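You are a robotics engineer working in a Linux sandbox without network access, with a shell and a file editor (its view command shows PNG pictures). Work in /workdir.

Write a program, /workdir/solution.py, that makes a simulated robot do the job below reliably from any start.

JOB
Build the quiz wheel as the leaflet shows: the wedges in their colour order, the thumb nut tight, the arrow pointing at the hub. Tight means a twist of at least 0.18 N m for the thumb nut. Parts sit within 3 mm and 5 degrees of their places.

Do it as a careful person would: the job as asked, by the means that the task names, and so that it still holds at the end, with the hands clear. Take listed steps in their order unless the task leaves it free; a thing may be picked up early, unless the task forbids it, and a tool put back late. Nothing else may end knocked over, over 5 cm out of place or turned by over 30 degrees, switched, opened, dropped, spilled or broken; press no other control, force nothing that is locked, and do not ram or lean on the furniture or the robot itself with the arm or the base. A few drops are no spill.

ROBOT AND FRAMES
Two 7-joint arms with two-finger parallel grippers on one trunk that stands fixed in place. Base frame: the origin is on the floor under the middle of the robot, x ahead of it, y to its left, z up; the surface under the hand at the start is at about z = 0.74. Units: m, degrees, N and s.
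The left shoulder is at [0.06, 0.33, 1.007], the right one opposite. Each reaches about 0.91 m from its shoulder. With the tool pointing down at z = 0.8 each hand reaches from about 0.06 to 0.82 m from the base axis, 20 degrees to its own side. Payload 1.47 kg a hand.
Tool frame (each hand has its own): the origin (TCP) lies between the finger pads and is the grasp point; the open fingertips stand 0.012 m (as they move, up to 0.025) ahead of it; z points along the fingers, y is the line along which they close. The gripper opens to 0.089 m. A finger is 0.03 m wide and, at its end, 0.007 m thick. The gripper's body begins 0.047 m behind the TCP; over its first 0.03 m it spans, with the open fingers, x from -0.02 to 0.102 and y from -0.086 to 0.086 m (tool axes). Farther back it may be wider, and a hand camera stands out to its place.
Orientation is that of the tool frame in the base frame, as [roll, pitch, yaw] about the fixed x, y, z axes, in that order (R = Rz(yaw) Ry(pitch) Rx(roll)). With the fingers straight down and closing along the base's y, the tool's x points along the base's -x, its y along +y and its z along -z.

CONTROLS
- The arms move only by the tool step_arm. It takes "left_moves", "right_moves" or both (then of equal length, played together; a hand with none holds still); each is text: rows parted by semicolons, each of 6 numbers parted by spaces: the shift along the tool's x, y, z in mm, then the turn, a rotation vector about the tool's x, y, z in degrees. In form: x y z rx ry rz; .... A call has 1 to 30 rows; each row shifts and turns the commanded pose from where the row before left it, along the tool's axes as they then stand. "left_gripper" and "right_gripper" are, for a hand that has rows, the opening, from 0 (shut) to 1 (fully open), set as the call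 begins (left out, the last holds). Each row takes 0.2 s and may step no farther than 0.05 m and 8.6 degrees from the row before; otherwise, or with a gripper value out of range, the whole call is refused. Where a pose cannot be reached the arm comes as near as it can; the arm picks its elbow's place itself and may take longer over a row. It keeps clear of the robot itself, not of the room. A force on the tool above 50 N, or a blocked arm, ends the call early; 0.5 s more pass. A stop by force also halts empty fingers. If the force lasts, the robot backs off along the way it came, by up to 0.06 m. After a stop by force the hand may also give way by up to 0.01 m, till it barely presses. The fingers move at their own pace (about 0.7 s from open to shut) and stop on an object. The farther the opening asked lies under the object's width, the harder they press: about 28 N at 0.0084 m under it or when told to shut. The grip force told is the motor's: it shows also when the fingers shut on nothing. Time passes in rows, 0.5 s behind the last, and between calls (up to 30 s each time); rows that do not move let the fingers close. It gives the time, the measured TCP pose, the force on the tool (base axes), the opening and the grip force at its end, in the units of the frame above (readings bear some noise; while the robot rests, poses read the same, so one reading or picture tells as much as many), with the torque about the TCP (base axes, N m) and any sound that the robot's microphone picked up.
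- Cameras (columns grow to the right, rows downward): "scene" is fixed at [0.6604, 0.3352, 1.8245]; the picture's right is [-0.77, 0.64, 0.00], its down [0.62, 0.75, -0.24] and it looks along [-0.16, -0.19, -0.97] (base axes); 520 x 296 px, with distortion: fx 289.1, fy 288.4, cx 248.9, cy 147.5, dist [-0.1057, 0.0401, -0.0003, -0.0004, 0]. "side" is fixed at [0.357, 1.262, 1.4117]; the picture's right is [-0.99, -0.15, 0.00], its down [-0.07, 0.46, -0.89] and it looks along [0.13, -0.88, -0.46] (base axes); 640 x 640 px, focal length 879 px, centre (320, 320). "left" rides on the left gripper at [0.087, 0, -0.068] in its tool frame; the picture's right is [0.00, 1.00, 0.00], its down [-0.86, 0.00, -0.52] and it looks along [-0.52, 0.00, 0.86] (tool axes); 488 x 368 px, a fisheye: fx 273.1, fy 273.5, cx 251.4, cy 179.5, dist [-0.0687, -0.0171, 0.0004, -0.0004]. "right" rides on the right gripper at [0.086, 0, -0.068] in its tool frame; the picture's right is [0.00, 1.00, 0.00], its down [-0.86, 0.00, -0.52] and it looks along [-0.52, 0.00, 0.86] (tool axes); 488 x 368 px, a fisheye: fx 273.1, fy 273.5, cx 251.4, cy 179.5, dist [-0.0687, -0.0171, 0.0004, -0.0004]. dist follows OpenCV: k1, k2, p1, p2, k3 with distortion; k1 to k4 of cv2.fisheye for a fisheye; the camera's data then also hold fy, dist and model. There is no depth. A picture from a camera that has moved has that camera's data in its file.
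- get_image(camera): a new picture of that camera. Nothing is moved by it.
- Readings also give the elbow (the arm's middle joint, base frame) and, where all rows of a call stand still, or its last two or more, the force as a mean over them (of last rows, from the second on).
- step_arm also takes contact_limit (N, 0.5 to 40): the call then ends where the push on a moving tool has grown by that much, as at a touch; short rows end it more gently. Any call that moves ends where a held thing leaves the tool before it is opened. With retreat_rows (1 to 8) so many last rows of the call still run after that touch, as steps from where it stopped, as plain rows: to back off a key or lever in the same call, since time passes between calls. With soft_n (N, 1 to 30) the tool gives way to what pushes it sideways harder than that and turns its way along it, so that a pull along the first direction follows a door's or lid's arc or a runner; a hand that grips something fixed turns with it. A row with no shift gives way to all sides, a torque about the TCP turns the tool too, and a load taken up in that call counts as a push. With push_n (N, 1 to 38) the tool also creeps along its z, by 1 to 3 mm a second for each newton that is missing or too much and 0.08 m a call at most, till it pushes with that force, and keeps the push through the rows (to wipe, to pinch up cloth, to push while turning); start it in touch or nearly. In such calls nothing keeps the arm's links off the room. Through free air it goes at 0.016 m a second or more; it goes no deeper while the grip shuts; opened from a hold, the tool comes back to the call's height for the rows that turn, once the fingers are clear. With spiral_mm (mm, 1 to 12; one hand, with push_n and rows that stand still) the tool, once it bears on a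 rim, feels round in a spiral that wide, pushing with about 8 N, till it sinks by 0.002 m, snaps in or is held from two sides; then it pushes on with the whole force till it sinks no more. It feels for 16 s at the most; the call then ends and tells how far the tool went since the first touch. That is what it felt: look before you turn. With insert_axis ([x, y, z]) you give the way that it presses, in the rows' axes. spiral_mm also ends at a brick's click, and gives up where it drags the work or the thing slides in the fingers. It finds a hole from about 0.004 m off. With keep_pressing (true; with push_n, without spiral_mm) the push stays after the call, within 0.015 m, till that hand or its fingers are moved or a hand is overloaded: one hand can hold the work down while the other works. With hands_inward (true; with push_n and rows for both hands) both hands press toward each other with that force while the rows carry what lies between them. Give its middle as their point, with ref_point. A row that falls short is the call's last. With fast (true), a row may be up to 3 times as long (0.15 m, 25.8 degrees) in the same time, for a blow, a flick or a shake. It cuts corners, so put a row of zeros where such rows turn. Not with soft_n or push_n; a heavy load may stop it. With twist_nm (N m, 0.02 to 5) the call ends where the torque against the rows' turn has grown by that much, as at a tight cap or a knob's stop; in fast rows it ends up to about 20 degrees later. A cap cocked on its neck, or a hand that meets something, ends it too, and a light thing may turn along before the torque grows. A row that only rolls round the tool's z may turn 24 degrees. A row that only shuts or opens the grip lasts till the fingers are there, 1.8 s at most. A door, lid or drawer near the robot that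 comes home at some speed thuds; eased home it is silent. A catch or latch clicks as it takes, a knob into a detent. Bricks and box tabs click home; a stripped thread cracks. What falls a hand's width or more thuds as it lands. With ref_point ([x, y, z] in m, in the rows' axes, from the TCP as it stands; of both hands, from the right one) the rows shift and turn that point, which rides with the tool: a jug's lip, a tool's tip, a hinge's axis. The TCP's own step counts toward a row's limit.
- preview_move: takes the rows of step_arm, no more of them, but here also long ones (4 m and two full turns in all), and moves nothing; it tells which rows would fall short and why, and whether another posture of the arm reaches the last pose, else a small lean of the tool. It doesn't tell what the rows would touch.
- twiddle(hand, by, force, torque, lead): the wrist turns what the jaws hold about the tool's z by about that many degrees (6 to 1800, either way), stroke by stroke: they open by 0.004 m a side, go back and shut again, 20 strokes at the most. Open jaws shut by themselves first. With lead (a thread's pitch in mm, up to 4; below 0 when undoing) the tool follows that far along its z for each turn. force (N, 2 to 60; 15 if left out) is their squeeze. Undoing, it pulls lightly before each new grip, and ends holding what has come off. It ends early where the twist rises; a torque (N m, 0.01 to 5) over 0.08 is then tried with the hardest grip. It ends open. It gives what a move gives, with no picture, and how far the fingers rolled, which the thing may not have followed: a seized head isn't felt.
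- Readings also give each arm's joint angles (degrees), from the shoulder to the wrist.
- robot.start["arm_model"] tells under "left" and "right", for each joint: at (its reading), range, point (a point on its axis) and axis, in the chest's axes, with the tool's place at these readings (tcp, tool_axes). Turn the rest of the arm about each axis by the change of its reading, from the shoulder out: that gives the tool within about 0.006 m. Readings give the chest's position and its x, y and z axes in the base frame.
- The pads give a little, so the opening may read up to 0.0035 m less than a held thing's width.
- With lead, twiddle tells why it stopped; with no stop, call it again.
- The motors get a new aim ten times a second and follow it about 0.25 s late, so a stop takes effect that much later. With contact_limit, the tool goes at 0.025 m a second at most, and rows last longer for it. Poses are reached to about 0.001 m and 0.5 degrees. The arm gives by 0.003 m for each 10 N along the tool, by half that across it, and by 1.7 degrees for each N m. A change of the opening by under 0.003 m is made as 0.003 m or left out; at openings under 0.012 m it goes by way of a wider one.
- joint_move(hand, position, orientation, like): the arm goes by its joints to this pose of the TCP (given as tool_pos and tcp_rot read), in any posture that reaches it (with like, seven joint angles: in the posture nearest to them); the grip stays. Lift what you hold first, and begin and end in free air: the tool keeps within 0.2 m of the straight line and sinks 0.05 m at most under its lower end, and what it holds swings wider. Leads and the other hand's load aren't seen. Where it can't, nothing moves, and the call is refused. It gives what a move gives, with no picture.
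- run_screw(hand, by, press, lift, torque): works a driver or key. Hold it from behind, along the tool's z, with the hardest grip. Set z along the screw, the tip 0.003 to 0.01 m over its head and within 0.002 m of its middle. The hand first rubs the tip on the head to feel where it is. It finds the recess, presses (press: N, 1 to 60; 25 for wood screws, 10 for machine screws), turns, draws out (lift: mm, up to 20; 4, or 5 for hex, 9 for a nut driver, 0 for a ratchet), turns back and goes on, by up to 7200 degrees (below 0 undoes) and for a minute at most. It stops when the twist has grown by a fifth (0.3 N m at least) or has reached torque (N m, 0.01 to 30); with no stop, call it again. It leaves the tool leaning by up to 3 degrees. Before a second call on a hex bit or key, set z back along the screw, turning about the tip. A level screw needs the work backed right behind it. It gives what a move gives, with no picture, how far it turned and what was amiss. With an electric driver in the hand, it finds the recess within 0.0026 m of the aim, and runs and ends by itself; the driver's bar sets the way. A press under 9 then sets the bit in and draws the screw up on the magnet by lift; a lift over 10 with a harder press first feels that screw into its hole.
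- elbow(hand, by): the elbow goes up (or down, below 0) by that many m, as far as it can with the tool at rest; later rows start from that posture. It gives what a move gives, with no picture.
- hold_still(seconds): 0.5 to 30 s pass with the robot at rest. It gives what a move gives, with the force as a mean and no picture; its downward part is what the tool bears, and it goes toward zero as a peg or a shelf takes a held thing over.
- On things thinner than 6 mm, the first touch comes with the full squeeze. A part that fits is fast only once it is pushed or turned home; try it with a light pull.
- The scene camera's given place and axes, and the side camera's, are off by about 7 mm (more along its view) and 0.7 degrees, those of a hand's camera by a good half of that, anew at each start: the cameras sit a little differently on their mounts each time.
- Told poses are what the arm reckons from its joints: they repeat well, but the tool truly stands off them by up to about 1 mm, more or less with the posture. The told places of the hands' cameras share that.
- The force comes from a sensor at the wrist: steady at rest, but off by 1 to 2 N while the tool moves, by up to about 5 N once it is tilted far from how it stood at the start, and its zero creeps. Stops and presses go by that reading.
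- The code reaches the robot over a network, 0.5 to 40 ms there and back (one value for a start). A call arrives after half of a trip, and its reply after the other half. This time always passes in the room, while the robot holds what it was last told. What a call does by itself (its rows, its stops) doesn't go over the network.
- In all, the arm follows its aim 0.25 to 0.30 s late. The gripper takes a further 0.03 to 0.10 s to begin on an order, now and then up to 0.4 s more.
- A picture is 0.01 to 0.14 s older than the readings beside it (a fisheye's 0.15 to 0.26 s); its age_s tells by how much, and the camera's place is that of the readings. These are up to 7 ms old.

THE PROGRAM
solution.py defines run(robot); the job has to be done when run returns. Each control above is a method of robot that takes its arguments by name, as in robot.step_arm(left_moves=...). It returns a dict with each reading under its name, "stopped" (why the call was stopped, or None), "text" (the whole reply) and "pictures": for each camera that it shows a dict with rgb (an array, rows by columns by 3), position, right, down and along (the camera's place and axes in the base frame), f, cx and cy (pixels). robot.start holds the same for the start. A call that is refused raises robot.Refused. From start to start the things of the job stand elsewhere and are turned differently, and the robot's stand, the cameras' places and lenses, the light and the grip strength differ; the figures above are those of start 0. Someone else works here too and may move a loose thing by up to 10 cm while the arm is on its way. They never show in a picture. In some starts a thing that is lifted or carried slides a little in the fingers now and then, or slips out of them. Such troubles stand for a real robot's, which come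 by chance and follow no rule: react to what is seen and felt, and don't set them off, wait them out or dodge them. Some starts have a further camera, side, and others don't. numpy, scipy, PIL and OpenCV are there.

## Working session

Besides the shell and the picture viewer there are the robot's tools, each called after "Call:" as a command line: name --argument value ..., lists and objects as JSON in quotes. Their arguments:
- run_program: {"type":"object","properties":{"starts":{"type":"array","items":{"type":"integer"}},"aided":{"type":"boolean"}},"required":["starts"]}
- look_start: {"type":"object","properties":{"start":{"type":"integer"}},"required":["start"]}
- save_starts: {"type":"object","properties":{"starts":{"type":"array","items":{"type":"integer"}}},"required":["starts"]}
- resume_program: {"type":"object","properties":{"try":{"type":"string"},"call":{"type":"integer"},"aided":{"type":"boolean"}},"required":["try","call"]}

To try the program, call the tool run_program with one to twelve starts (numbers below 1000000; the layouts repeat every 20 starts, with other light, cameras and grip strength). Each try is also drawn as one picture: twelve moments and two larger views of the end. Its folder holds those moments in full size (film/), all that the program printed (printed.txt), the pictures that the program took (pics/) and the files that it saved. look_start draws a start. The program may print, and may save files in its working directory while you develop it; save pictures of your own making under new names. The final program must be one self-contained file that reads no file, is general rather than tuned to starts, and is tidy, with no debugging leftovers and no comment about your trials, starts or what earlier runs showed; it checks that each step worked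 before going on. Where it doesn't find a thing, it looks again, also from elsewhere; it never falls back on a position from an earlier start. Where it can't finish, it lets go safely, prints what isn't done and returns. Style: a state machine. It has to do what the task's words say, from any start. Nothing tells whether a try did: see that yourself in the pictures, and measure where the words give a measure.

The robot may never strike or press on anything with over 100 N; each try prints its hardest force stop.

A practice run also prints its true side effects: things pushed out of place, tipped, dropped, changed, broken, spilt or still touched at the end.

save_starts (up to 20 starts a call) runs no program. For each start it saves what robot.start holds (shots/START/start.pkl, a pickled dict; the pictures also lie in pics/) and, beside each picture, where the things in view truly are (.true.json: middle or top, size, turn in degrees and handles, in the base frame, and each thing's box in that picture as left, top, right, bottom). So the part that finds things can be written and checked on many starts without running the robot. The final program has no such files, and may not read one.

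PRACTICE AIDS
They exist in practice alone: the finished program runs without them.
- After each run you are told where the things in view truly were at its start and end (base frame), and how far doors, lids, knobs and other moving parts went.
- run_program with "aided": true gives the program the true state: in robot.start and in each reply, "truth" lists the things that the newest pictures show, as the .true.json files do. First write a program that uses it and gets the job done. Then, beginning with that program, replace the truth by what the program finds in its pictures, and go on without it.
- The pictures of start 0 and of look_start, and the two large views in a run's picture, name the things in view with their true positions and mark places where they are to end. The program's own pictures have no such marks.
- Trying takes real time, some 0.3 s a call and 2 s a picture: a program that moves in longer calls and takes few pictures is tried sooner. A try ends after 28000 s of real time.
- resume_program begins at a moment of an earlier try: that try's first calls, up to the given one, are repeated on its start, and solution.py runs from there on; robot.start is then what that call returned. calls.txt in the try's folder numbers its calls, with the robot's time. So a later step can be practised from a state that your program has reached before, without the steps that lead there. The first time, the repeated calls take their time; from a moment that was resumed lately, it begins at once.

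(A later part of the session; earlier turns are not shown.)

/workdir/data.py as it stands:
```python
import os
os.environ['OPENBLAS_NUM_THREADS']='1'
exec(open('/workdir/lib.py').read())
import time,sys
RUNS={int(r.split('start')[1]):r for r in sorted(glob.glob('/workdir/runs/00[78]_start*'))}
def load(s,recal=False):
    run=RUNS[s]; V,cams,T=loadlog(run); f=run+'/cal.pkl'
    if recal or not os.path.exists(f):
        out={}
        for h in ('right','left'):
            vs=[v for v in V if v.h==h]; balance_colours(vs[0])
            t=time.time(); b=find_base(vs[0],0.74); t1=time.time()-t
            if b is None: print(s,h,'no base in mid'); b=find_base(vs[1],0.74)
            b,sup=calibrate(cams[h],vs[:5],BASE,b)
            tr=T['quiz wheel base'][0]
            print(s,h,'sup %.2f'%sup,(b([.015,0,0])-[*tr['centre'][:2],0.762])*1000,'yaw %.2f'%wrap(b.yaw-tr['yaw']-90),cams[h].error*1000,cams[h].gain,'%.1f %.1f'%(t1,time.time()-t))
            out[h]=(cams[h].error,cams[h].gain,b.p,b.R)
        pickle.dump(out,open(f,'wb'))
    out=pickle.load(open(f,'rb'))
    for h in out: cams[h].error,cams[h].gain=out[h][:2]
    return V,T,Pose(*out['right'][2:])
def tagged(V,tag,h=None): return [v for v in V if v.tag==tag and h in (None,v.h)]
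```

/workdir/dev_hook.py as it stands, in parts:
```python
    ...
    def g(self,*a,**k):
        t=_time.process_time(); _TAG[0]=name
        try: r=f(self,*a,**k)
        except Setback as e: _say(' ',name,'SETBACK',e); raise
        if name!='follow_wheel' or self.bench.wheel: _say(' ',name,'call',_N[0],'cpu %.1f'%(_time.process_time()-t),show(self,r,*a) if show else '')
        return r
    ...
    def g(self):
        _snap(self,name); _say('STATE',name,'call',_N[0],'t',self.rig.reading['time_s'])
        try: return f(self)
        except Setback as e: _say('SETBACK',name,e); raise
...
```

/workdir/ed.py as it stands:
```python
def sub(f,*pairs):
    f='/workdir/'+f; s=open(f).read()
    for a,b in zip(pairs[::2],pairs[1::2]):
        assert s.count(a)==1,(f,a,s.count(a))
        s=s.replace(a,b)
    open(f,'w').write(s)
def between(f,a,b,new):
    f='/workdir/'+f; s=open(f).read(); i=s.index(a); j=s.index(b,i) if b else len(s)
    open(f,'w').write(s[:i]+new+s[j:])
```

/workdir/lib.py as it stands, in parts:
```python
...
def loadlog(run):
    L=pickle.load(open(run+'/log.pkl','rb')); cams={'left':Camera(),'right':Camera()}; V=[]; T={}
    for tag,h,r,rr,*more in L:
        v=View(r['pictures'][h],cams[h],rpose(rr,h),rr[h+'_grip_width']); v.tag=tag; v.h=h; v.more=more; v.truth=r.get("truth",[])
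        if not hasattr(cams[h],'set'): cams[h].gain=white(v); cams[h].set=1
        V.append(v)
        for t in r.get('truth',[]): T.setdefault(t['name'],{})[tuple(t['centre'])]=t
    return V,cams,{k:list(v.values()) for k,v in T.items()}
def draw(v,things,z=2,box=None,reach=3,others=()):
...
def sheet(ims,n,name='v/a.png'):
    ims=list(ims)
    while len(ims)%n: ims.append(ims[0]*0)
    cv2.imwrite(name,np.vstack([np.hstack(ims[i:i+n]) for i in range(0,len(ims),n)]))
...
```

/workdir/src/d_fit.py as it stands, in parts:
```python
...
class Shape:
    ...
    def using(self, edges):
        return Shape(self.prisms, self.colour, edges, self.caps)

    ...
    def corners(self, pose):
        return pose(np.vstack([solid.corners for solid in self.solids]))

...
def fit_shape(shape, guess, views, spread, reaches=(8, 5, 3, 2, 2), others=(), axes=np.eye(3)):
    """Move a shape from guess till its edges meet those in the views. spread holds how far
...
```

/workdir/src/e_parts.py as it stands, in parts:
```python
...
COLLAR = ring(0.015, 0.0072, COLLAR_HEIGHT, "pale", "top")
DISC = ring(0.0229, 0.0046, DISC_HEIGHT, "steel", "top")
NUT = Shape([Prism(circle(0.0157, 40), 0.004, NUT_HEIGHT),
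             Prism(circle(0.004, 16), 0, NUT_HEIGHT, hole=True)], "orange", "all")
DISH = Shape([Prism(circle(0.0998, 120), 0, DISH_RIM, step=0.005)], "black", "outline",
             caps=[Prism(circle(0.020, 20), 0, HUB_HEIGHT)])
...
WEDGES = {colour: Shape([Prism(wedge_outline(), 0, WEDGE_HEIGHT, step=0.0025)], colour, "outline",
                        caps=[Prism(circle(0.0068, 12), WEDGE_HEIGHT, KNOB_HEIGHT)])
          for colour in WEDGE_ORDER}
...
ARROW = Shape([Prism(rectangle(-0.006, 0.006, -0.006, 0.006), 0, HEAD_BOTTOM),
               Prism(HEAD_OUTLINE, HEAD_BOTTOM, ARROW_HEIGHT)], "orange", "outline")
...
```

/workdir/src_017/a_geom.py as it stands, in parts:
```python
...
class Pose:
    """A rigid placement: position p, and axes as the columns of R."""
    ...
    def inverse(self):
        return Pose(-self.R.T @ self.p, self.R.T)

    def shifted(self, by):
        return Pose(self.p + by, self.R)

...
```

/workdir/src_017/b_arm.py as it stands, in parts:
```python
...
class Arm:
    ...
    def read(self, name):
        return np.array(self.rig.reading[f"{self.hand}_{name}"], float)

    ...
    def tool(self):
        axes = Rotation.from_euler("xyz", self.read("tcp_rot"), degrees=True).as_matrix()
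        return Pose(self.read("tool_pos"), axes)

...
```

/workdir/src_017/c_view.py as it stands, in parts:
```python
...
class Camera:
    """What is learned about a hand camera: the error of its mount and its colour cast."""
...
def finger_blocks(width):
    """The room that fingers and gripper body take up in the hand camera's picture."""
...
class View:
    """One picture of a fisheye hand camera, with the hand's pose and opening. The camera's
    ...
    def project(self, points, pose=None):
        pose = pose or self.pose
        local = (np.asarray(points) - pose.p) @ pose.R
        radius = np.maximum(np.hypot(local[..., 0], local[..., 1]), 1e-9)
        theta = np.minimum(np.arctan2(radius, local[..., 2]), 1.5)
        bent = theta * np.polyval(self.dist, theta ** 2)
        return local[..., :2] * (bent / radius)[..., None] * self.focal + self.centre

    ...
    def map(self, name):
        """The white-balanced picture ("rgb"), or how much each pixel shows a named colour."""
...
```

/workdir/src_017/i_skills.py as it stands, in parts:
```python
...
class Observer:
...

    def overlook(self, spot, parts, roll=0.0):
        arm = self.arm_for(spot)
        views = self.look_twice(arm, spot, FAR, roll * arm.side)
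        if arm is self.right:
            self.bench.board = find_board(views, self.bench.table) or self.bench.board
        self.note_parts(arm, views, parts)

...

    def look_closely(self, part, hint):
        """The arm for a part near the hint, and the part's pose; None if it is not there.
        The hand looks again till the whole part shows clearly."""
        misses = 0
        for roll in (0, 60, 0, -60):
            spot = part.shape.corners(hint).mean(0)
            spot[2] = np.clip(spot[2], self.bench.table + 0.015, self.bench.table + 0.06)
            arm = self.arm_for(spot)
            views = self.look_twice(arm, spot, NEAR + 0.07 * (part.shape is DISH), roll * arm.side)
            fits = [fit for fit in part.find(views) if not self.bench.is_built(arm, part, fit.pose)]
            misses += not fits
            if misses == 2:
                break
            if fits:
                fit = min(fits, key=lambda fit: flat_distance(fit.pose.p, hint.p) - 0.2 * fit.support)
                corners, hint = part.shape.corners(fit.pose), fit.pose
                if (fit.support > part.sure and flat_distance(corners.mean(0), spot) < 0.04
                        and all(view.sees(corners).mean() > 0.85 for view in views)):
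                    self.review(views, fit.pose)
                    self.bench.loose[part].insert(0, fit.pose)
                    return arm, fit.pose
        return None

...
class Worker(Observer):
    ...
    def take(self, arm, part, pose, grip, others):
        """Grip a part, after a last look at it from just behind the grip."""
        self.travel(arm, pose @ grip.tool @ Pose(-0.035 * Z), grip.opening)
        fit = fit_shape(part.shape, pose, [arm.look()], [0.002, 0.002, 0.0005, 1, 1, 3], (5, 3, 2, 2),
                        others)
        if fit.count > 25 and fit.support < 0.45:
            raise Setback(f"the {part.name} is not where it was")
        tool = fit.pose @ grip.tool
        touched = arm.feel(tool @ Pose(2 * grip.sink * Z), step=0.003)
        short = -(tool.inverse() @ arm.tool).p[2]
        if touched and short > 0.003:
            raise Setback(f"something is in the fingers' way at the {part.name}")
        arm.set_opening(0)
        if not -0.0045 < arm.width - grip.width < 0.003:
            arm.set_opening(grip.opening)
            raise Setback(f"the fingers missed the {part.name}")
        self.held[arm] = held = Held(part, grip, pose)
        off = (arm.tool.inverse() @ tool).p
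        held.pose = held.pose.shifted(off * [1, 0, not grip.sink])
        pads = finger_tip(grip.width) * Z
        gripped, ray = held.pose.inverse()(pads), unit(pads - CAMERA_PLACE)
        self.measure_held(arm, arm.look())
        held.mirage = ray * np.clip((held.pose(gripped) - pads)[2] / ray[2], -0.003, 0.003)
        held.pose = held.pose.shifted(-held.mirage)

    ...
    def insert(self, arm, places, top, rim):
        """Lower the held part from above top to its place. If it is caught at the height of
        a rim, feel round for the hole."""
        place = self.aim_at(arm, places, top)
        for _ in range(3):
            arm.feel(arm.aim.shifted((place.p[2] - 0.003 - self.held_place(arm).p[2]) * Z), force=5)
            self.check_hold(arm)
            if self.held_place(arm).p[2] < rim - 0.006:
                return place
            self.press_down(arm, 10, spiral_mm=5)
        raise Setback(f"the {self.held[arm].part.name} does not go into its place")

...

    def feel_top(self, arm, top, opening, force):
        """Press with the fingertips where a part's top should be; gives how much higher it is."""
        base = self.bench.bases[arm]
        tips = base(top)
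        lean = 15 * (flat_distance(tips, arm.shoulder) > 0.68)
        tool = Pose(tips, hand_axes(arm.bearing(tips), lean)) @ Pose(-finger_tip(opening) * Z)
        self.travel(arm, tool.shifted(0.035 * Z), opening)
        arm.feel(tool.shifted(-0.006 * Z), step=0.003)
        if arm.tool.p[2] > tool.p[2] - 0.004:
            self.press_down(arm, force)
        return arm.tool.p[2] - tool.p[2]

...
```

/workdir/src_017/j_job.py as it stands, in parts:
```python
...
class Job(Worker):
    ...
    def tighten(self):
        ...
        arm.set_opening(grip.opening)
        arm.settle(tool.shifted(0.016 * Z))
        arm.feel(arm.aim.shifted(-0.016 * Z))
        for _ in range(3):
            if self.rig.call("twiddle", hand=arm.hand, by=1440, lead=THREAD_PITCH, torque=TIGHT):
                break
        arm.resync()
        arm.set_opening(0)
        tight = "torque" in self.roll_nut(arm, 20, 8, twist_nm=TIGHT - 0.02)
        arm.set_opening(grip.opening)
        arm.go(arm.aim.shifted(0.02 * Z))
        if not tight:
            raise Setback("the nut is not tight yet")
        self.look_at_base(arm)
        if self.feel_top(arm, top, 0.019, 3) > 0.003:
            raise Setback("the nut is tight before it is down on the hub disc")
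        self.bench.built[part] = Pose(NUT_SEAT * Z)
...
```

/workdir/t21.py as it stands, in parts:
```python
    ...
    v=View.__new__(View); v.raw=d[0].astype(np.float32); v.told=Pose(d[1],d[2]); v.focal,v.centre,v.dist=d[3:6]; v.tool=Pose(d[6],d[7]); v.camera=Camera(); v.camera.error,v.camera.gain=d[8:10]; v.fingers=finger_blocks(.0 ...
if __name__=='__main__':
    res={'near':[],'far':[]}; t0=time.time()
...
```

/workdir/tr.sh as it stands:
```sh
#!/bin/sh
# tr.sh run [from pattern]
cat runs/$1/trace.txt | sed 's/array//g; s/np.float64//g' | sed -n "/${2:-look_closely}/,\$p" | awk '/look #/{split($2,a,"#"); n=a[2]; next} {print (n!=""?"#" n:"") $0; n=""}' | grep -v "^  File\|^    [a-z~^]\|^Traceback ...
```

```bash
cd /workdir; cat > sm.py <<'EOF'
# sm.py RUNPREFIX : short summary of traces
import sys,glob,re
for run in sorted(glob.glob('runs/%s*'%sys.argv[1]),key=lambda r:int(r.split('start')[1])):
    try: L=open(run+'/trace.txt').read().replace('array','').replace('np.float64','').split('\n')
    except: continue
    out=[]; st=''; ov=0; lc=0
    for l in L:
        if l.startswith('STATE'): st=l.split()[1][:3]
        elif l.startswith('SETBACK'): out.append('!%s:%s'%(st,' '.join(l.split()[2:])[:46]))
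        elif 'spiral_mm' in l: out.append('spiral@'+st)
        elif l.startswith('  feel_top'): out.append('%s%s'%(st,l.split()[-1]))
        elif 'fit check' in l: out.append('chk '+' '.join(l.split()[3:]).replace('moved ',''))
        elif "'contact_limit': 3.5" in l: out.append('pull:'+('Y' if 'touch' in l else 'N'))
        elif 'twist_nm' in l: out.append('T'+re.search(r'T \[.*?, .*?, (.*?)\]',l).group(1))
        elif 'fingers rolled' in l: out.append('r'+re.search(r'rolled: (-?\d+)',l).group(1))
        elif l.startswith('  overlook'): ov+=1
        elif l.startswith('  look_closely') and 'None' in l: lc+=1
        elif 'Traceback' in l: out.append('CRASH')
        elif l.startswith('  measure_held'):
            m=re.findall(r'\[(.*?)\]',l); v=[float(x) for x in m[0].split(',')]; a=[float(x) for x in m[2].split(',')]
            if max(map(abs,v))>3 or max(map(abs,a))>5: out.append('slid@%s%s%s'%(st,v,a))
        elif 'fit measure_held' in l and float(l.split()[4])<0.55 and int(l.split()[5][1:])>45: out.append('lo@%s%s'%(l.split()[2],l.split()[4]))
    print(run[5:],'ov%d lc%d'%(ov,lc),' '.join(out)[:900])
EOF
python3 sm.py 017
```

```text
017_start1 ov6 lc0 slid@COL[-3.6, 0.3, 3.7][0.2, -2.0, -0.2] spiral@COL COL0.4 spiral@DIS DIS0.2 !WED:the green wedge slipped out of the fingers DIS0.9 pull:N pull:Y TIG8.4 r1050 r900 r139 T-0.18 TIG1.3 spiral@ARR ARR0.8 chk sup 0.76 n209 [-0.5 3.2 1.5] [ 1.7 -1.8 0.7]
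017_start3 ov5 lc0 spiral@COL COL-0.1 slid@DIS[-0.7, 0.1, -3.1][-0.5, -2.6, -0.1] spiral@DIS DIS-0.0 lo@red0.35 slid@WED[3.7, 0.1, -0.3][-0.9, -0.0, 4.6] DIS0.5 pull:Y TIG7.6 r1090 r900 r63 T-0.2 TIG0.6 ARR0.7 chk sup 0.76 n200 [ 0.8 -1.7 0.5] [-0.7 -2.1 -0.1]
017_start6 ov4 lc0 spiral@COL COL0.7 DIS0.7 spiral@DIS DIS1.3 pull:Y TIG8.3 r1090 r900 r64 T-0.27 TIG1.0 ARR2.8 chk sup 0.78 n190 [ 0.4 -2.1 1.5] [-1.1 -2.5 0.1]
017_start9 ov3 lc0 slid@COL[-3.9, 0.2, 2.1][0.6, -2.6, -2.0] spiral@COL COL1.1 DIS1.1 slid@WED[-1.5, 1.0, 3.5][0.4, -3.3, 0.4] spiral@DIS DIS1.6 pull:Y TIG8.7 r1090 r880 r109 T-0.13 TIG1.6 slid@ARR[6.5, -1.0, -0.9][0.8, 4.8, -2.2] ARR1.6 chk sup 0.76 n197 [-0.4 -2.8 1.3] [-1.4 -1.4 -0.1]
017_start10 ov33 lc8 spiral@COL COL0.6 slid@DIS[-1.0, -0.1, -3.1][0.9, -2.3, 4.0] slid@DIS[-3.1, -0.2, -0.9][0.9, -2.5, 4.0] spiral@DIS DIS0.6 !WED:the blue wedge is not where it was !DIS:the disc is nowhere in view !DIS:left hand: the arm fell short !DIS:left hand: the arm fell short !DIS:the disc is nowhere in view !DIS:the disc is nowhere in view !DIS:the disc is nowhere in view
017_start17 ov2 lc0 spiral@COL COL0.3 DIS0.7 DIS1.1 pull:Y TIG7.4 r1090 r900 r63 T-0.2 TIG0.3 spiral@ARR spiral@ARR ARR-6.0 chk sup 0.08 n175 [-0.4 2.4 0.5] [-0.9 1.4 -0.4] spiral@ARR ARR0.6 chk sup 0.87 n178 [-0.5 -0.7 0.4] [-0.9 1.3 0.3]
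017_start18 ov6 lc1 spiral@COL COL-0.6 DIS-0.7 spiral@DIS DIS0.1 pull:N pull:N pull:Y TIG8.4 r1100 r890 r63 T-0.06 TIG1.2 !ARR:the arrow slipped out of the fingers ARR0.9 chk sup 0.84 n192 [-0.7 2. 1.1] [ 1.5 -1.6 0.2]
017_start19 ov3 lc0 spiral@COL COL0.7 slid@DIS[-3.5, 0.9, -0.6][-0.9, -2.3, -4.1] slid@DIS[-4.0, 0.8, -0.0][-1.7, -1.5, -4.3] spiral@DIS DIS0.6 slid@WED[-1.4, -0.6, 3.6][0.7, -2.6, 0.9] spiral@DIS DIS1.0 pull:Y TIG8.7 r1050 r900 r132 T-0.17 TIG1.1 !ARR:something is in the fingers' way at the arrow !ARR:something is in the fingers' way at the arrow !ARR:something is in the fingers' way at the arrow !ARR:something is in the fingers' way at the arrow !ARR:something is in the fingers' way at the arrow !ARR:something is in the fingers' way at the arrow
```

```bash
cd /workdir; cat > t23.py <<'EOF'
# errors of in-hand and base estimates against truth (tool axes / world)
exec(open('data.py').read())
TN={'disc':('hub disc',[0,0,.0045]),'collar':('bearing collar',[0,0,.006]),'nut':('thumb nut',[0,0,.008]),'dish':('wheel dish',[0,0,.015]),'arrow':('arrow pointer',[.017,0,.037])}
for run in sorted(glob.glob('runs/%s*'%sys.argv[1]),key=lambda r:int(r.split('start')[1])):
    V,_,_=loadlog(run); F=pickle.load(open(run+'/fits.pkl','rb')); print(run)
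    for n,f in enumerate(F):
        if f[0]=='held' and f[1] in TN and (len(sys.argv)<3 or f[1] in sys.argv[2:]):
            v=V[f[2][0]]; t=[t for t in v.truth if t['name']==TN[f[1]][0]]
            if not t: continue
            c=np.array(t[0]['centre']); nom=Pose(f[3],f[4])(TN[f[1]][1]); est=Pose(f[5],f[6])(TN[f[1]][1])
            b=[g for g in F[n:n+4] if g[0]=='follow_base' and g[1]=='base' and g[2]==f[2]]
            s=''
            if b:
                tb=[t for t in v.truth if t['name']=='quiz wheel base'][0]; be=Pose(b[0][5],b[0][6])([.015,0,0])-[*tb['centre'][:2],.762]
                s='base err(tool) %s  REL %s'%((be@v.tool.R*1000).round(1),(((est-c)-be)@v.tool.R*1000).round(1))
            print('  #%d %-6s %s nom-true %s est-true %s tilt %.0f/%d'%(f[2][0],f[1],v.h[0],((nom-c)@v.tool.R*1000).round(1),((est-c)@v.tool.R*1000).round(1),Pose(f[5],f[6]).tilt,t[0]['tilt']),s)
EOF
python3 t23.py 017 collar dish disc nut
```

```text
runs/017_start1
  #21 collar r nom-true [ 1.1  0.4 -1.4] est-true [-0.3  0.8 -0.1] tilt 47/45 
  #22 collar r nom-true [ 0.5 -0.6 -1.7] est-true [-2.9 -0.3  2. ] tilt 3/2 base err(tool) [-0.8  0.5 -0. ]  REL [-2.1 -0.8  2.1]
  #27 dish   r nom-true [ 0.2 -0.7  0.8] est-true [-0.9 -0.4 -1.8] tilt 0/0 
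  #28 dish   r nom-true [ 0.9 -0.6  0.2] est-true [-1.9 -0.3 -1.1] tilt 1/0 base err(tool) [ 0.2 -0.7 -0.2]  REL [-2.2  0.4 -0.9]
  #102 disc   r nom-true [-1.5 -0.3  0.7] est-true [-0.7 -0.   0.1] tilt 1/1 
  #103 disc   r nom-true [-0.6 -0.1 -0. ] est-true [-0.5  0.1  0.3] tilt 2/1 base err(tool) [-0.4  0.1 -0.6]  REL [-0.1 -0.   0.9]
  #108 nut    r nom-true [-1.1 -0.6  1.1] est-true [-1.6 -0.5  0.8] tilt 1/4 
  #109 nut    r nom-true [-0.8 -0.4  1. ] est-true [-2.3 -0.5  1.6] tilt 1/3 base err(tool) [-0.4 -0.5 -0.6]  REL [-1.9 -0.   2.3]
runs/017_start3
  #21 collar r nom-true [ 2.  -0.7  1. ] est-true [ 0.3 -0.7  1.7] tilt 48/49 
  #22 collar r nom-true [0.3 1.2 0.4] est-true [-1.5  1.3  1.3] tilt 1/3 base err(tool) [ 0.3  0.3 -0.2]  REL [-1.8  1.   1.5]
  #27 dish   r nom-true [1.  1.6 1.3] est-true [ 0.9  1.6 -1.8] tilt 0/0 
  #28 dish   r nom-true [0.3 1.4 0.7] est-true [-1.6  1.4 -0.4] tilt 0/0 base err(tool) [ 0.8  0.3 -0.1]  REL [-2.4  1.1 -0.2]
  #91 disc   r nom-true [1.5 0.8 1.2] est-true [1.  0.7 0.9] tilt 1/2 
  #92 disc   r nom-true [1.3 0.8 1.3] est-true [-0.1  0.7  1.6] tilt 1/1 base err(tool) [ 1.2  0.7 -0.8]  REL [-1.3  0.1  2.4]
  #97 nut    r nom-true [ 0.5  1.1 -0. ] est-true [-0.5  1.1  0.2] tilt 1/0 
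  #98 nut    r nom-true [ 0.5  1.3 -0.1] est-true [-0.5  1.1 -0.3] tilt 0/1 base err(tool) [ 1.   1.  -0.8]  REL [-1.5  0.1  0.5]
runs/017_start6
  #21 collar r nom-true [-0.4 -0.1  1. ] est-true [-0.3 -0.1  1.1] tilt 38/38 
  #22 collar r nom-true [-0.4 -0.   0.6] est-true [-1.2  0.1  1.5] tilt 1/0 base err(tool) [-0.2  0.1  0.5]  REL [-1.1  0.   1. ]
  #27 dish   r nom-true [-0.3 -0.4 -1.4] est-true [ 0.  -0.1 -1.4] tilt 0/0 
  #28 dish   r nom-true [-0.2 -0.5 -1.3] est-true [-0.6 -0.6 -0.6] tilt 1/0 base err(tool) [-0.1 -0.6  0.5]  REL [-0.5 -0.1 -1.1]
  #89 disc   r nom-true [-1.3 -0.2 -0.1] est-true [-0.7 -0.   0.6] tilt 0/0 
  #90 disc   r nom-true [-1.4  0.  -0.6] est-true [-1.3 -0.1  0.9] tilt 1/0 base err(tool) [ 0.1 -0.5  0.1]  REL [-1.4  0.4  0.9]
  #95 nut    r nom-true [0.5 0.3 0.6] est-true [-1.1  0.4  0.2] tilt 1/2 
  #96 nut    r nom-true [ 0.2 -0.8  1.5] est-true [-2.1 -0.8  1.5] tilt 1/2 base err(tool) [ 0.2 -0.5  0. ]  REL [-2.2 -0.3  1.5]
runs/017_start9
  #17 collar r nom-true [ 0.8 -0.3  2.6] est-true [-2.9 -0.   4.7] tilt 3/0 
  #18 collar r nom-true [1.3 0.1 1.8] est-true [-0.2  0.4  1.4] tilt 0/3 base err(tool) [ 0.4 -0.5  1. ]  REL [-0.6  0.9  0.4]
  #23 dish   r nom-true [0.3 0.2 0.5] est-true [ 0.6  0.5 -0.7] tilt 0/0 
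  #24 dish   r nom-true [1.  0.3 0.4] est-true [ 0.5  0.9 -0.5] tilt 1/0 base err(tool) [ 0.4 -0.1  1. ]  REL [ 0.1  0.9 -1.5]
  #91 disc   r nom-true [ 0.7 -0.1  1.2] est-true [0.9 0.1 0.9] tilt 0/0 
  #92 disc   r nom-true [0.8 0.1 0.5] est-true [0.1 0.4 1.5] tilt 1/0 base err(tool) [ 1.  -0.6  0.4]  REL [-0.9  1.1  1.1]
  #97 nut    r nom-true [0.7 0.3 1.8] est-true [0.2 0.4 1.3] tilt 2/0 
  #98 nut    r nom-true [ 0.  -0.1  1.9] est-true [-0.8  0.2  1.7] tilt 0/2 base err(tool) [0.9 0.2 0.4]  REL [-1.7 -0.   1.3]
runs/017_start10
  #17 collar r nom-true [-1.2  0.6  1.4] est-true [-2.   0.6  1.5] tilt 1/0 
  #18 collar r nom-true [-1.  -0.2  1.4] est-true [-2.  -0.2  1.8] tilt 1/2 base err(tool) [ 0.3 -0.   0.7]  REL [-2.3 -0.2  1.1]
  #23 dish   r nom-true [ 0.  -0.6  1.6] est-true [-0.4 -0.4 -1.5] tilt 0/0 
  #24 dish   r nom-true [-0.1 -0.3  1.7] est-true [-2.6 -0.3  0.8] tilt 0/0 base err(tool) [0.  0.2 0.7]  REL [-2.6 -0.5  0.1]
runs/017_start17
  #17 collar r nom-true [-0.4 -0.3  2. ] est-true [-1.1 -0.5  1.9] tilt 1/0 
  #18 collar r nom-true [-0.4  0.3  2.5] est-true [-1.6  0.2  2.6] tilt 1/0 base err(tool) [-0.5 -0.3  1.5]  REL [-1.1  0.5  1.2]
  #23 dish   r nom-true [-0.1  0.7 -0.8] est-true [ 0.6  0.9 -0.6] tilt 0/0 
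  #24 dish   r nom-true [ 0.1 -0.2 -0.6] est-true [ 0.6 -0.3 -0.2] tilt 0/0 base err(tool) [-0.4 -0.5  1.4]  REL [ 1.   0.3 -1.7]
  #85 disc   r nom-true [0.9 0.3 1.7] est-true [0.2 0.1 1.2] tilt 0/0 
  #86 disc   r nom-true [0.7 0.  1.4] est-true [-0.7  0.   1.8] tilt 2/0 base err(tool) [-0.  -0.2  0.8]  REL [-0.7  0.2  1. ]
  #91 nut    r nom-true [-0.1  0.3  1.5] est-true [-0.2  0.4  0.8] tilt 2/2 
  #92 nut    r nom-true [0.7 0.  2.5] est-true [ 0.  -0.3  1.9] tilt 1/2 base err(tool) [-0.1 -0.4  0.7]  REL [0.1 0.1 1.2]
runs/017_start18
  #21 collar r nom-true [-0.8  1.  -0.2] est-true [-1.9  1.  -0. ] tilt 43/45 
  #22 collar r nom-true [-0.2 -0.7  0.1] est-true [-1.8 -0.7  0.9] tilt 1/3 base err(tool) [-0.2 -1.  -0.9]  REL [-1.7  0.3  1.8]
  #27 dish   r nom-true [-0.7 -0.6 -2.3] est-true [-0.8 -0.6 -2.7] tilt 0/0 
  #28 dish   r nom-true [-0.5 -1.3 -2.7] est-true [-1.2 -1.7 -2.1] tilt 1/0 base err(tool) [ 0.  -1.3 -0.8]  REL [-1.2 -0.4 -1.3]
  #91 disc   r nom-true [-0.8  0.1  0.2] est-true [-0.9  0.1 -0. ] tilt 1/0 
  #92 disc   r nom-true [-0.1 -0.6 -0.4] est-true [-0.5 -0.9 -0.6] tilt 1/1 base err(tool) [-0.1 -1.4 -1.4]  REL [-0.4  0.6  0.7]
  #97 nut    r nom-true [-0.2  0.1 -0.4] est-true [-2.7 -0.   1.6] tilt 2/0 
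  #98 nut    r nom-true [-0.4 -0.4  1.5] est-true [-2.7 -0.4  0.9] tilt 1/1 base err(tool) [-0.  -1.2 -1.4]  REL [-2.6  0.8  2.2]
runs/017_start19
  #17 collar r nom-true [-0.6  0.2  1.4] est-true [-1.4  0.5  1.9] tilt 1/0 
  #18 collar r nom-true [ 0.2 -0.1  0.9] est-true [-1.3  0.3  1.8] tilt 0/1 base err(tool) [0.3 0.1 0.5]  REL [-1.6  0.2  1.2]
  #23 dish   r nom-true [ 0.2 -0.3  0.7] est-true [-2.7  0.4  0.1] tilt 1/0 
  #24 dish   r nom-true [ 1.  -0.1  0.5] est-true [-2.6  0.3  0.5] tilt 1/1 base err(tool) [0.3 0.2 0.5]  REL [-2.9  0.1 -0. ]
  #87 disc   r nom-true [-1.   0.3  1.1] est-true [-0.7  0.6  0.8] tilt 0/0 
  #88 disc   r nom-true [-0.5 -0.5  0.8] est-true [-0.6 -0.1  1. ] tilt 0/0 base err(tool) [ 0.6 -0.2  0.1]  REL [-1.2  0.1  0.9]
  #93 nut    r nom-true [-0.1 -0.3 -0.2] est-true [-0.3  0.   0.6] tilt 2/0 
  #94 nut    r nom-true [-0.1  0.5  0.1] est-true [-0.8  0.8  1. ] tilt 1/2 base err(tool) [ 0.9 -0.1 -0. ]  REL [-1.7  0.9  1. ]
```

```bash
cd /workdir; python3 - <<'EOF'
from ed import *
sub('t23.py',"for run in sorted","for c in WEDGES: TN[c]=(c+' wedge',[.0085,0,.013])\nfor run in sorted","            c=np.array(t[0]['centre']); nom","            t.sort(key=lambda t:np.linalg.norm(t['centre']-f[5]))\n            c=np.array(t[0]['centre']); nom",
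"            print('  #%d","            if os.environ.get('MIN') and max(np.abs((nom-c)).max(),np.abs(est-c).max())<float(os.environ['MIN'])/1000: continue\n            print('  #%d")
EOF
python3 t23.py 017 arrow; MIN=2.4 python3 t23.py 017 red green blue yellow | cut -c1-150; ./tr.sh 017_start17 "STATE ARROW" 220 | head -32
```

```text
runs/017_start1
  #117 arrow  r nom-true [-1.7  4.3  1.6] est-true [-2.4  4.3  1.6] tilt 95/94 
  #118 arrow  r nom-true [-1.   1.8  0.2] est-true [-1.7  1.8  0.2] tilt 43/41 
  #121 arrow  l nom-true [-0.8  0.3  3.1] est-true [-1.5  0.3  2.5] tilt 41/41 
  #122 arrow  l nom-true [-0.6  0.1  2.8] est-true [-2.1 -0.1  2.1] tilt 0/1 base err(tool) [-0.3 -0.7  0.2]  REL [-1.8  0.6  1.9]
runs/017_start3
  #104 arrow  r nom-true [0.2 0.6 0.2] est-true [0.2 0.5 1.7] tilt 3/2 
  #105 arrow  r nom-true [ 0.6  0.6 -0.4] est-true [0.6 0.6 0.4] tilt 1/1 base err(tool) [ 1.4  0.8 -0.8]  REL [-0.9 -0.2  1.2]
runs/017_start6
  #102 arrow  r nom-true [-0.2  0.4  3.3] est-true [-0.9  0.5  2.3] tilt 97/97 
  #103 arrow  r nom-true [-0.  -0.5  3.1] est-true [ 0.  -0.4  1.3] tilt 55/55 
  #106 arrow  l nom-true [-2.7  0.1  1.9] est-true [-1.9  0.1  2.1] tilt 56/55 
  #107 arrow  l nom-true [-2.2 -0.6  0.2] est-true [-1.9 -0.1 -0.3] tilt 1/2 base err(tool) [-0.7  0.7  0.7]  REL [-1.2 -0.8 -1. ]
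runs/017_start9
  #104 arrow  r nom-true [-3.6  0.   0.3] est-true [-3.5 -0.1  2. ] tilt 2/2 
  #105 arrow  r nom-true [-3.2 -0.1  0.5] est-true [0.3 0.1 1.2] tilt 3/3 base err(tool) [0.6 0.1 0.5]  REL [-0.3 -0.   0.8]
runs/017_start10
runs/017_start17
  #98 arrow  r nom-true [-1.6  0.8  1.1] est-true [-1.8  0.8  1. ] tilt 97/96 
  #99 arrow  r nom-true [-0.2 -0.2  0.8] est-true [-0.4 -0.2  0.7] tilt 46/45 
  #102 arrow  l nom-true [-1.   0.2  0.1] est-true [-1.3  0.   0.5] tilt 45/45 
  #103 arrow  l nom-true [-1.1 -0.2  0.4] est-true [-2.  -0.6  1.3] tilt 1/1 base err(tool) [-0.1 -1.3 -0.7]  REL [-2.   0.7  2. ]
  #113 arrow  r nom-true [ 0.9 -0.  -0.6] est-true [ 0.7 -0.   0.5] tilt 88/87 
  #114 arrow  r nom-true [ 0.1 -0.4 -2. ] est-true [-0.1 -0.4 -0.9] tilt 55/55 
  #117 arrow  l nom-true [-1.6  0.1  2.1] est-true [-1.5  0.3  2. ] tilt 55/55 
  #118 arrow  l nom-true [-1.8 -1.   1.5] est-true [-1.8 -1.   1.4] tilt 0/0 base err(tool) [-0.2 -1.8 -0.7]  REL [-1.6  0.8  2. ]
runs/017_start18
  #106 arrow  r nom-true [-1.3 -0.1  1. ] est-true [-1.  -0.3  1.2] tilt 83/83 
  #117 arrow  r nom-true [-1.  -0.5  0.6] est-true [-1.3 -0.4  0.2] tilt 87/88 
  #118 arrow  r nom-true [-1.4 -1.  -0.3] est-true [-0.5 -0.8 -0.3] tilt 51/52 
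  #121 arrow  l nom-true [-1.4  0.3  0.5] est-true [-1.8  0.7  0.6] tilt 52/52 
  #122 arrow  l nom-true [-0.4  0.6 -0.2] est-true [-0.9  0.5  0.8] tilt 0/0 base err(tool) [ 0.3  0.2 -0.4]  REL [-1.2  0.4  1.2]
runs/017_start19
runs/017_start1
runs/017_start3
  #68 red    l nom-true [-2.7 -0.9 -0.5] est-true [-1.2 -0.4  1.1] tilt 8/9 
  #69 red    l nom-true [-2.5 -0.7 -0.3] est-true [ 1.  -0.1 -0.6] tilt 1/0 base err(tool) [-0.8  0.   0.4]  REL [ 1.8 -0.2 -1. ]
runs/017_start6
runs/017_start9
  #37 red    l nom-true [-2.7  0.8 -1.5] est-true [ 0.3  0.5 -1.2] tilt 1/1 base err(tool) [-1.4 -0.3  0.1]  REL [ 1.7  0.8 -1.3]
  #59 green  l nom-true [-0.9 -0.6 -1.1] est-true [-1.7  0.5  2.8] tilt 3/0 
  #60 green  l nom-true [-0.   1.4 -0.9] est-true [2.4 1.3 0.3] tilt 2/2 base err(tool) [1.5 0.6 0.1]  REL [0.9 0.7 0.2]
runs/017_start10
runs/017_start17
runs/017_start18
  #85 blue   l nom-true [-0.1 -0.1 -3.7] est-true [ 0.2 -0.3 -0.9] tilt 2/3 base err(tool) [-0.1  0.4 -0.4]  REL [ 0.3 -0.7 -0.6]
runs/017_start19
  #36 red    l nom-true [-0.9  0.1 -0.5] est-true [-1.6 -0.3  3.3] tilt 2/0 
STATE ARROW call 508 t 910.5
#96  look_closely call 519 cpu 3.8 ('arrow', '[ 452.9 -308.4  761.9] yaw 126.9 tilt 95.7')
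  plan_grip call 519 cpu 4.0 ('post', 'cost 3.5 lean 6 roll 37 open 19')
#97   fit take arrow sup 0.93 n94 moved [-1.6 -1.1 -0.2] [ 1.1 -0.9 -0.1]
   call 525 step_arm right {'contact_limit': 4} ->  [ 439.8 -318.2  782.1] F [-0.2, 0.2, -0.4] T [-0.05, 0.01, -0.01] w 0.0191 t 942.7
#98   fit measure_held arrow sup 1.00 n5 moved [-0.   0.   0.1] [-0.1  0.2 -0.2]
  measure_held call 528 cpu 0.0 (([-0.2,  0. , -0.1]), 'mir', ([0., 0., 0.]), ([0., 0., 0.]), 0.012)
  take call 528 cpu 0.1 ('arrow', 0.012, ([-0.2,  0. , -0.1]))
#99   fit measure_held arrow sup 0.99 n5 moved [ 0. -0.  0.] [ 0.2  0.3 -0.2]
  measure_held call 532 cpu 0.0 (([-0.2,  0. , -0.1]), 'mir', ([-0.,  0.,  0.]), ([0., 0., 0.]), 0.012)
#100   fit pass_over arrow sup 0.91 n78 moved [-0.4 -2.6 -1.9] [ 0.9 -0.  -0.1]
#101   fit take arrow sup 0.81 n75 moved [-1.1  1.   0.2] [0.1 0.1 0.3]
   call 539 step_arm left {'contact_limit': 4} ->  [ 417.8 -102.2  920.2] F [-0.2, -0.2, 0.7] T [0.09, -0.02, 0.02] w 0.0423 t 963.5
#102   fit measure_held arrow sup 0.68 n128 moved [ 0.1  0.  -0. ] [-0.2 -0.1  0. ]
  measure_held call 542 cpu 0.7 (([-0.2, -0. ,  0.4]), 'mir', ([0., 0., 0.]), ([-0.2,  0.1,  0.1]), 0.0281)
  take call 542 cpu 0.8 ('arrow', 0.0281, ([-0.3, -0. ,  0.4]))
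  let_go arrow [157.  183.5 102.3] yaw 178.1 tilt 45.7 F [-0.6  0.1 -1.2] call 542
#103   fit measure_held arrow sup 0.84 n138 moved [-1.4  0.2  0. ] [-0.1  1.  -0.4]
  measure_held call 549 cpu 0.0 (([-1.6, -0.5,  0.7]), 'mir', ([ 0., -0., -0.]), ([-0. , -0.9,  0.4]), 0.0281)
   fit follow_base group2 sup 0.73 n146 moved [ 0.3  1.4 -0.1] [ 0.  -0.   0.5]
   call 553 step_arm left {'contact_limit': 5} -> row 6 (left): touch [440.6  30.4 842.4] F [-0.2, -0.3, 1.3] T [0.1, 0.0, -0.01] w 0.0281 t 984.2
   call 554 step_arm left {'push_n': 10, 'spiral_mm': 5} ->  [438.9  25.8 839.7] F [0.4, 1.3, 8.5] T [0.17, -0.08, 0.0] w 0.0283 t 1001.3
      text: the left tool went since the first touch: [-0.0024, -0.004, -0.0026]
   call 555 step_arm left {'contact_limit': 5} -> row 3 (left): touch [438.7  25.9 839.7] F [-0.3, -0.1, 1.1] T [0.06, 0.01, -0.01] w 0.0283 t 1002.4
   call 556 step_arm left {'push_n': 10, 'spiral_mm': 5} ->  [436.7  20.9 835.6] F [1.6, -3.2, 6.9] T [-0.1, -0.13, -0.03] w 0.0276 t 1019.6
      text: the left tool went since the first touch: [-0.0024, -0.0048, -0.004]
   call 557 step_arm left {'contact_limit': 5} -> row 3 (left): touch [436.3  20.7 835.7] F [-0.1, -0.1, 1.9] T [0.07, 0.02, -0.01] w 0.0276 t 1020.7
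   call 558 step_arm left {'push_n': 15} ->  [437.5  20.  835.7] F [-3.5, 1.9, 13.6] T [0.25, 0.2, 0.0] w 0.0276 t 1022.2
  let_go arrow [125.1  10.8  -8. ] yaw -178.9 tilt 1.2 F [-3.5  1.9 13.6] call 558
#104   fit follow_base group2 sup 0.99 n248 moved [-0.1 -1.6  0. ] [ 0.  -0.  -0.5]
  follow_wheel call 565 cpu 0.7 {0: '-5.0/1.0', 1: '-3.8/1.7', 2: '-5.0/3.1', 3: '-5.7/4.0', 4: '-5.8/1.3', 5: '-5.3/0.8', 6: '-5.6/0.5', 7: '-5.4/0.3'}
   call 567 step_arm left {'contact_limit': 4} ->  [438.1  30.2 837. ] F [0.0, -0.2, 0.7] T [0.03, 0.02, 0.0] w 0.0 t 1036.2
```

```bash
cd /workdir; python3 - <<'EOF'
import pickle,glob,numpy as np
np.set_printoptions(precision=1,suppress=True,linewidth=170)
E=[];B=[]
for run in sorted(glob.glob('runs/017*')):
    S=pickle.load(open(run+'/snap.pkl','rb')); s=S[sorted(S)[1]]
    for h in ('right','left'):
        E.append(np.array(s['arms'][h][0])*1000); B.append(s['bases'][h][0][2]*1000-762)
    print(run,E[-2],'%.1f'%B[-2],E[-1],'%.1f'%B[-1])
for f in glob.glob('runs/00[78]*/cal.pkl'):
    o=pickle.load(open(f,'rb'))
    for h in o: E.append(o[h][0]*1000); B.append(o[h][2][2]*1000-762)
E=np.array(E); print(len(E),E.mean(0),E.std(0),np.mean(B),np.std(B))
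EOF
```

```text
runs/017_start1 [-1.3  1.7 -9.6  0.2 -5.2 -1. ] 0.1 [-2.  -1.2  2.6 -6.8  7.5  2.8] -0.6
runs/017_start10 [-0.9  2.3 -3.  -8.   2.5 -3.1] -0.7 [ 7.2 -1.6  4.8  1.3 -4.9  1.8] -0.2
runs/017_start17 [ 0.9  2.8 -3.4  0.4  1.6  5.3] -1.5 [-0.6 -1.  -1.5  0.   8.5  0.6] -0.0
runs/017_start18 [-0.  -0.5 -2.3  1.   3.6  0.6] 0.8 [ 3.  -2.2  3.2 -3.6  0.3 -4.3] -0.1
runs/017_start19 [-5.1  0.2  2.1 -6.   2.5  0. ] -0.6 [ 3.8 -0.3 -3.3 -0.3 -8.  -0.6] -0.6
runs/017_start3 [-1.7 -2.1 -3.4 -6.7  7.9 -0.7] 0.2 [-5.7  0.5  4.4 -1.   1.9 -3.9] -0.8
runs/017_start6 [-0.2 -0.1  5.2  0.6 -0.4 -7.8] -0.5 [ 2.   0.7 -4.3  4.1  4.4  1.6] -1.3
runs/017_start9 [-4.5 -1.4 -2.8 -0.1  7.5  1.4] -1.0 [ 0.3  5.   5.2 -2.   1.7 11.2] -0.3
44 [-0.4  0.1 -0.6 -1.   1.1  0.9] [3.3 2.2 4.8 4.2 4.5 4.5] -0.11220724240787273 0.5859872464130206
```

```bash
cd /workdir; cat > t24.py <<'EOF'
# in-hand fit variants against truth
exec(open('data.py').read())
TN={'disc':('hub disc',[0,0,.0045]),'collar':('bearing collar',[0,0,.006]),'nut':('thumb nut',[0,0,.008]),'dish':('wheel dish',[0,0,.015]),'arrow':('arrow pointer',[.017,0,.037])}
for c in WEDGES: TN[c]=(c+' wedge',[.0085,0,.013])
SH={'collar':COLLAR,'disc':DISC,'nut':NUT,'dish':DISH,'arrow':ARROW,**WEDGES}
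def cases(prefs=('017',)):
    f='/tmp/held_%s.pkl'%'_'.join(prefs)
    if os.path.exists(f): return pickle.load(open(f,'rb'))
    out=[]
    for run in sorted(r for p in prefs for r in glob.glob('runs/%s*'%p)):
        V,_,_=loadlog(run); F=pickle.load(open(run+'/fits.pkl','rb'))
        for n,g in enumerate(F):
            if g[0]=='take': take=g; first=None
            if g[0]!='held': continue
            v=V[g[2][0]]; nom=v.tool.inverse()@Pose(g[3],g[4])
            if first is None:
                first=v; off=(v.tool.inverse()@Pose(take[5],take[6])@nom.inverse()).p; prior=nom.shifted(off*[1,0,g[1] not in WEDGES])
            b=[h for h in F[n:n+4] if h[0]=='follow_base' and h[1]=='base' and h[2]==g[2]]
            t=sorted([t for t in v.truth if t['name']==TN[g[1]][0]],key=lambda t:np.linalg.norm(t['centre']-g[5]))
            if not b or not t: continue
            tb=[t for t in v.truth if t['name']=='quiz wheel base'][0]; be=Pose(b[0][5],b[0][6])([.015,0,0])-[*tb['centre'][:2],.762]
            pk=lambda v:(v.raw.astype(np.uint8),v.told.p,v.told.R,v.focal,v.centre,v.dist,v.tool.p,v.tool.R,*v.more,v.fingers[0].corners[:,1].max())
            out.append(dict(run=run[5:],i=g[2][0],name=g[1],view=pk(v),first=pk(first),nom=(nom.p,nom.R),prior=(prior.p,prior.R),true=v.tool.inverse()(t[0]['centre']+be),tilt=t[0]['tilt'],base=(b[0][5],b[0][6])))
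    pickle.dump(out,open(f,'wb')); return out
def mk(d):
    v=View.__new__(View); v.raw=d[0].astype(np.float32); v.told=Pose(d[1],d[2]); v.focal,v.centre,v.dist=d[3:6]; v.tool=Pose(d[6],d[7]); v.camera=Camera(); v.camera.error,v.camera.gain=d[8:10]; v.fingers=finger_blocks(2*(0.0005-d[10])); v.maps={}; return v
C=cases(tuple(os.environ.get('P','017').split(',')))
for c in C: c['v']=mk(c['view']); c['prior']=Pose(*c['prior']); c['nom']=Pose(*c['nom'])
def report(label,fn,groups=('collar','dish','disc','nut','arrow','wedge'),each=False):
    s='%-22s'%label
    for g in groups:
        cs=[c for c in C if c['name']==g or g=='wedge' and c['name'] in WEDGES]
        R=[fn(c) for c in cs]; E=np.array([(r[0](TN[c['name']][1])-c['true'])*1000 for r,c in zip(R,cs)])
        s+='| %s x%+.1f~%.1f z%+.1f~%.1f s%.2f '%(g[:4],E[:,0].mean(),E[:,0].std(),E[:,2].mean(),E[:,2].std(),np.mean([r[1] for r in R]))
        if each: s+='\n'+'\n'.join('    %s #%d %s %.2f'%(c['run'],c['i'],e.round(1),r[1]) for c,e,r in zip(cs,E,R))+'\n'
    print(s)
def variant(spread,shape=None,edges='all',n=1,bias=0.15):
    def fn(c):
        v=c['v']; p=v.tool@c['prior']; globals()['BIAS']=bias
        for _ in range(n):
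            f=fit_shape((shape or SH[c['name']]).using(edges),p,[v],spread,(4,3,2,2),axes=v.tool.R); p=f.pose
        return v.tool.inverse()@f.pose,f.support
    return fn
if __name__=='__main__':
    report('nominal',lambda c:(c['nom'],0)); report('prior',lambda c:(c['prior'],0))
    report('free',variant([.005,.0005,.005,1,2,3]))
    report('free, no tilt',variant([.005,.0005,.005,.1,.1,3]))
    report('free top',variant([.005,.0005,.005,1,2,3],edges='top'))
    report('free outline',variant([.005,.0005,.005,1,2,3],edges='outline'))
    report('x tight',variant([.0002,.0005,.003,1,2,3]))
    report('x tight, tilt tight',variant([.0002,.0005,.003,.5,.5,3]))
EOF
python3 t24.py
```

```text
nominal               | coll x+0.1~0.7 z+0.4~0.8 s0.00 | dish x+0.2~0.5 z-0.5~1.2 s0.00 | disc x-0.3~0.7 z+0.6~0.8 s0.00 | nut x-0.3~0.6 z+1.4~0.8 s0.00 | arro x-1.4~1.1 z+0.9~1.1 s0.00 | wedg x-0.4~0.7 z-1.0~0.6 s0.00 
prior                 | coll x+0.1~0.6 z+0.6~0.5 s0.00 | dish x+0.2~0.6 z-0.6~1.0 s0.00 | disc x-0.2~0.6 z+0.7~0.7 s0.00 | nut x-0.4~0.7 z+1.4~1.0 s0.00 | arro x-1.1~0.9 z+1.1~1.0 s0.00 | wedg x-0.7~0.6 z-1.0~0.6 s0.00 
free                  | coll x-2.3~0.7 z+2.2~0.6 s0.74 | dish x-0.1~0.7 z-1.8~0.2 s0.94 | disc x-0.9~0.4 z+1.1~0.5 s0.81 | nut x-2.3~0.9 z+2.1~0.6 s0.79 | arro x-1.9~0.7 z+1.6~0.9 s0.83 | wedg x-0.3~0.6 z+0.3~0.8 s0.84 
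free, no tilt         | coll x-2.6~1.4 z+2.4~1.4 s0.69 | dish x-0.1~0.9 z-1.6~0.9 s0.88 | disc x-0.6~0.9 z+0.7~1.0 s0.76 | nut x-2.2~1.0 z+2.0~0.6 s0.76 | arro x-1.3~1.8 z+0.7~1.3 s0.77 | wedg x-0.3~0.6 z+0.3~0.9 s0.83 
free top              | coll x-1.4~1.7 z+1.3~1.6 s0.64 | dish x-0.0~0.7 z-1.8~0.2 s0.94 | disc x-0.7~0.8 z+0.9~0.7 s0.81 | nut x-2.1~1.1 z+1.9~0.6 s0.73 | arro x-2.3~2.0 z+1.6~1.3 s0.78 | wedg x-0.3~0.7 z+0.4~0.8 s0.73 
free outline          | coll x-1.6~2.0 z+1.5~2.0 s0.53 | dish x-0.0~0.7 z-1.9~0.2 s0.88 | disc x+0.0~1.9 z+0.4~1.5 s0.12 | nut x-2.2~0.9 z+1.9~0.7 s0.75 | arro x-1.4~1.5 z+1.2~1.0 s0.86 | wedg x-0.3~0.6 z+0.3~0.7 s0.97 
x tight               | coll x-0.1~0.8 z-0.1~0.4 s0.66 | dish x+0.1~0.6 z-1.7~0.3 s0.94 | disc x-0.2~0.6 z+0.4~0.4 s0.80 | nut x-0.6~0.8 z+0.4~0.3 s0.74 | arro x-1.5~1.4 z+1.2~1.1 s0.79 | wedg x-0.5~0.6 z+0.8~0.6 s0.84 
x tight, tilt tight   | coll x+0.1~0.7 z-0.2~0.7 s0.62 | dish x+0.0~0.7 z-1.4~1.0 s0.88 | disc x-0.2~0.6 z+0.4~0.3 s0.78 | nut x-0.5~0.7 z+0.3~0.2 s0.72 | arro x-1.2~1.0 z+0.7~1.1 s0.79 | wedg x-0.5~0.6 z+0.8~0.7 s0.83 
```

```bash
cd /workdir; cat > t25.py <<'EOF'
__name__='x'; exec(open('t24.py').read())
ims=[]
for name,ks in (('collar',(1,4)),('nut',(2,4)),('arrow',(0,4))):
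    cs=[c for c in C if c['name']==name]
    for k in ks:
        c=cs[k]; v=c['v']; p,s=variant([.005,.0005,.005,1,2,3])(c); z=5 if name!='arrow' else 4
        im=draw(v,[(SH[name].using('all'),v.tool@p)],z=z); q=v.project(v.tool([0,0,0.02 if name!='arrow' else 0.035]))
        ims.append(cv2.getRectSubPix(im,(600,600),(float(round(q[0]*z)),float(round(q[1]*z)))))
sheet(ims,3)
EOF
python3 t25.py
```

```text
(no output)
```

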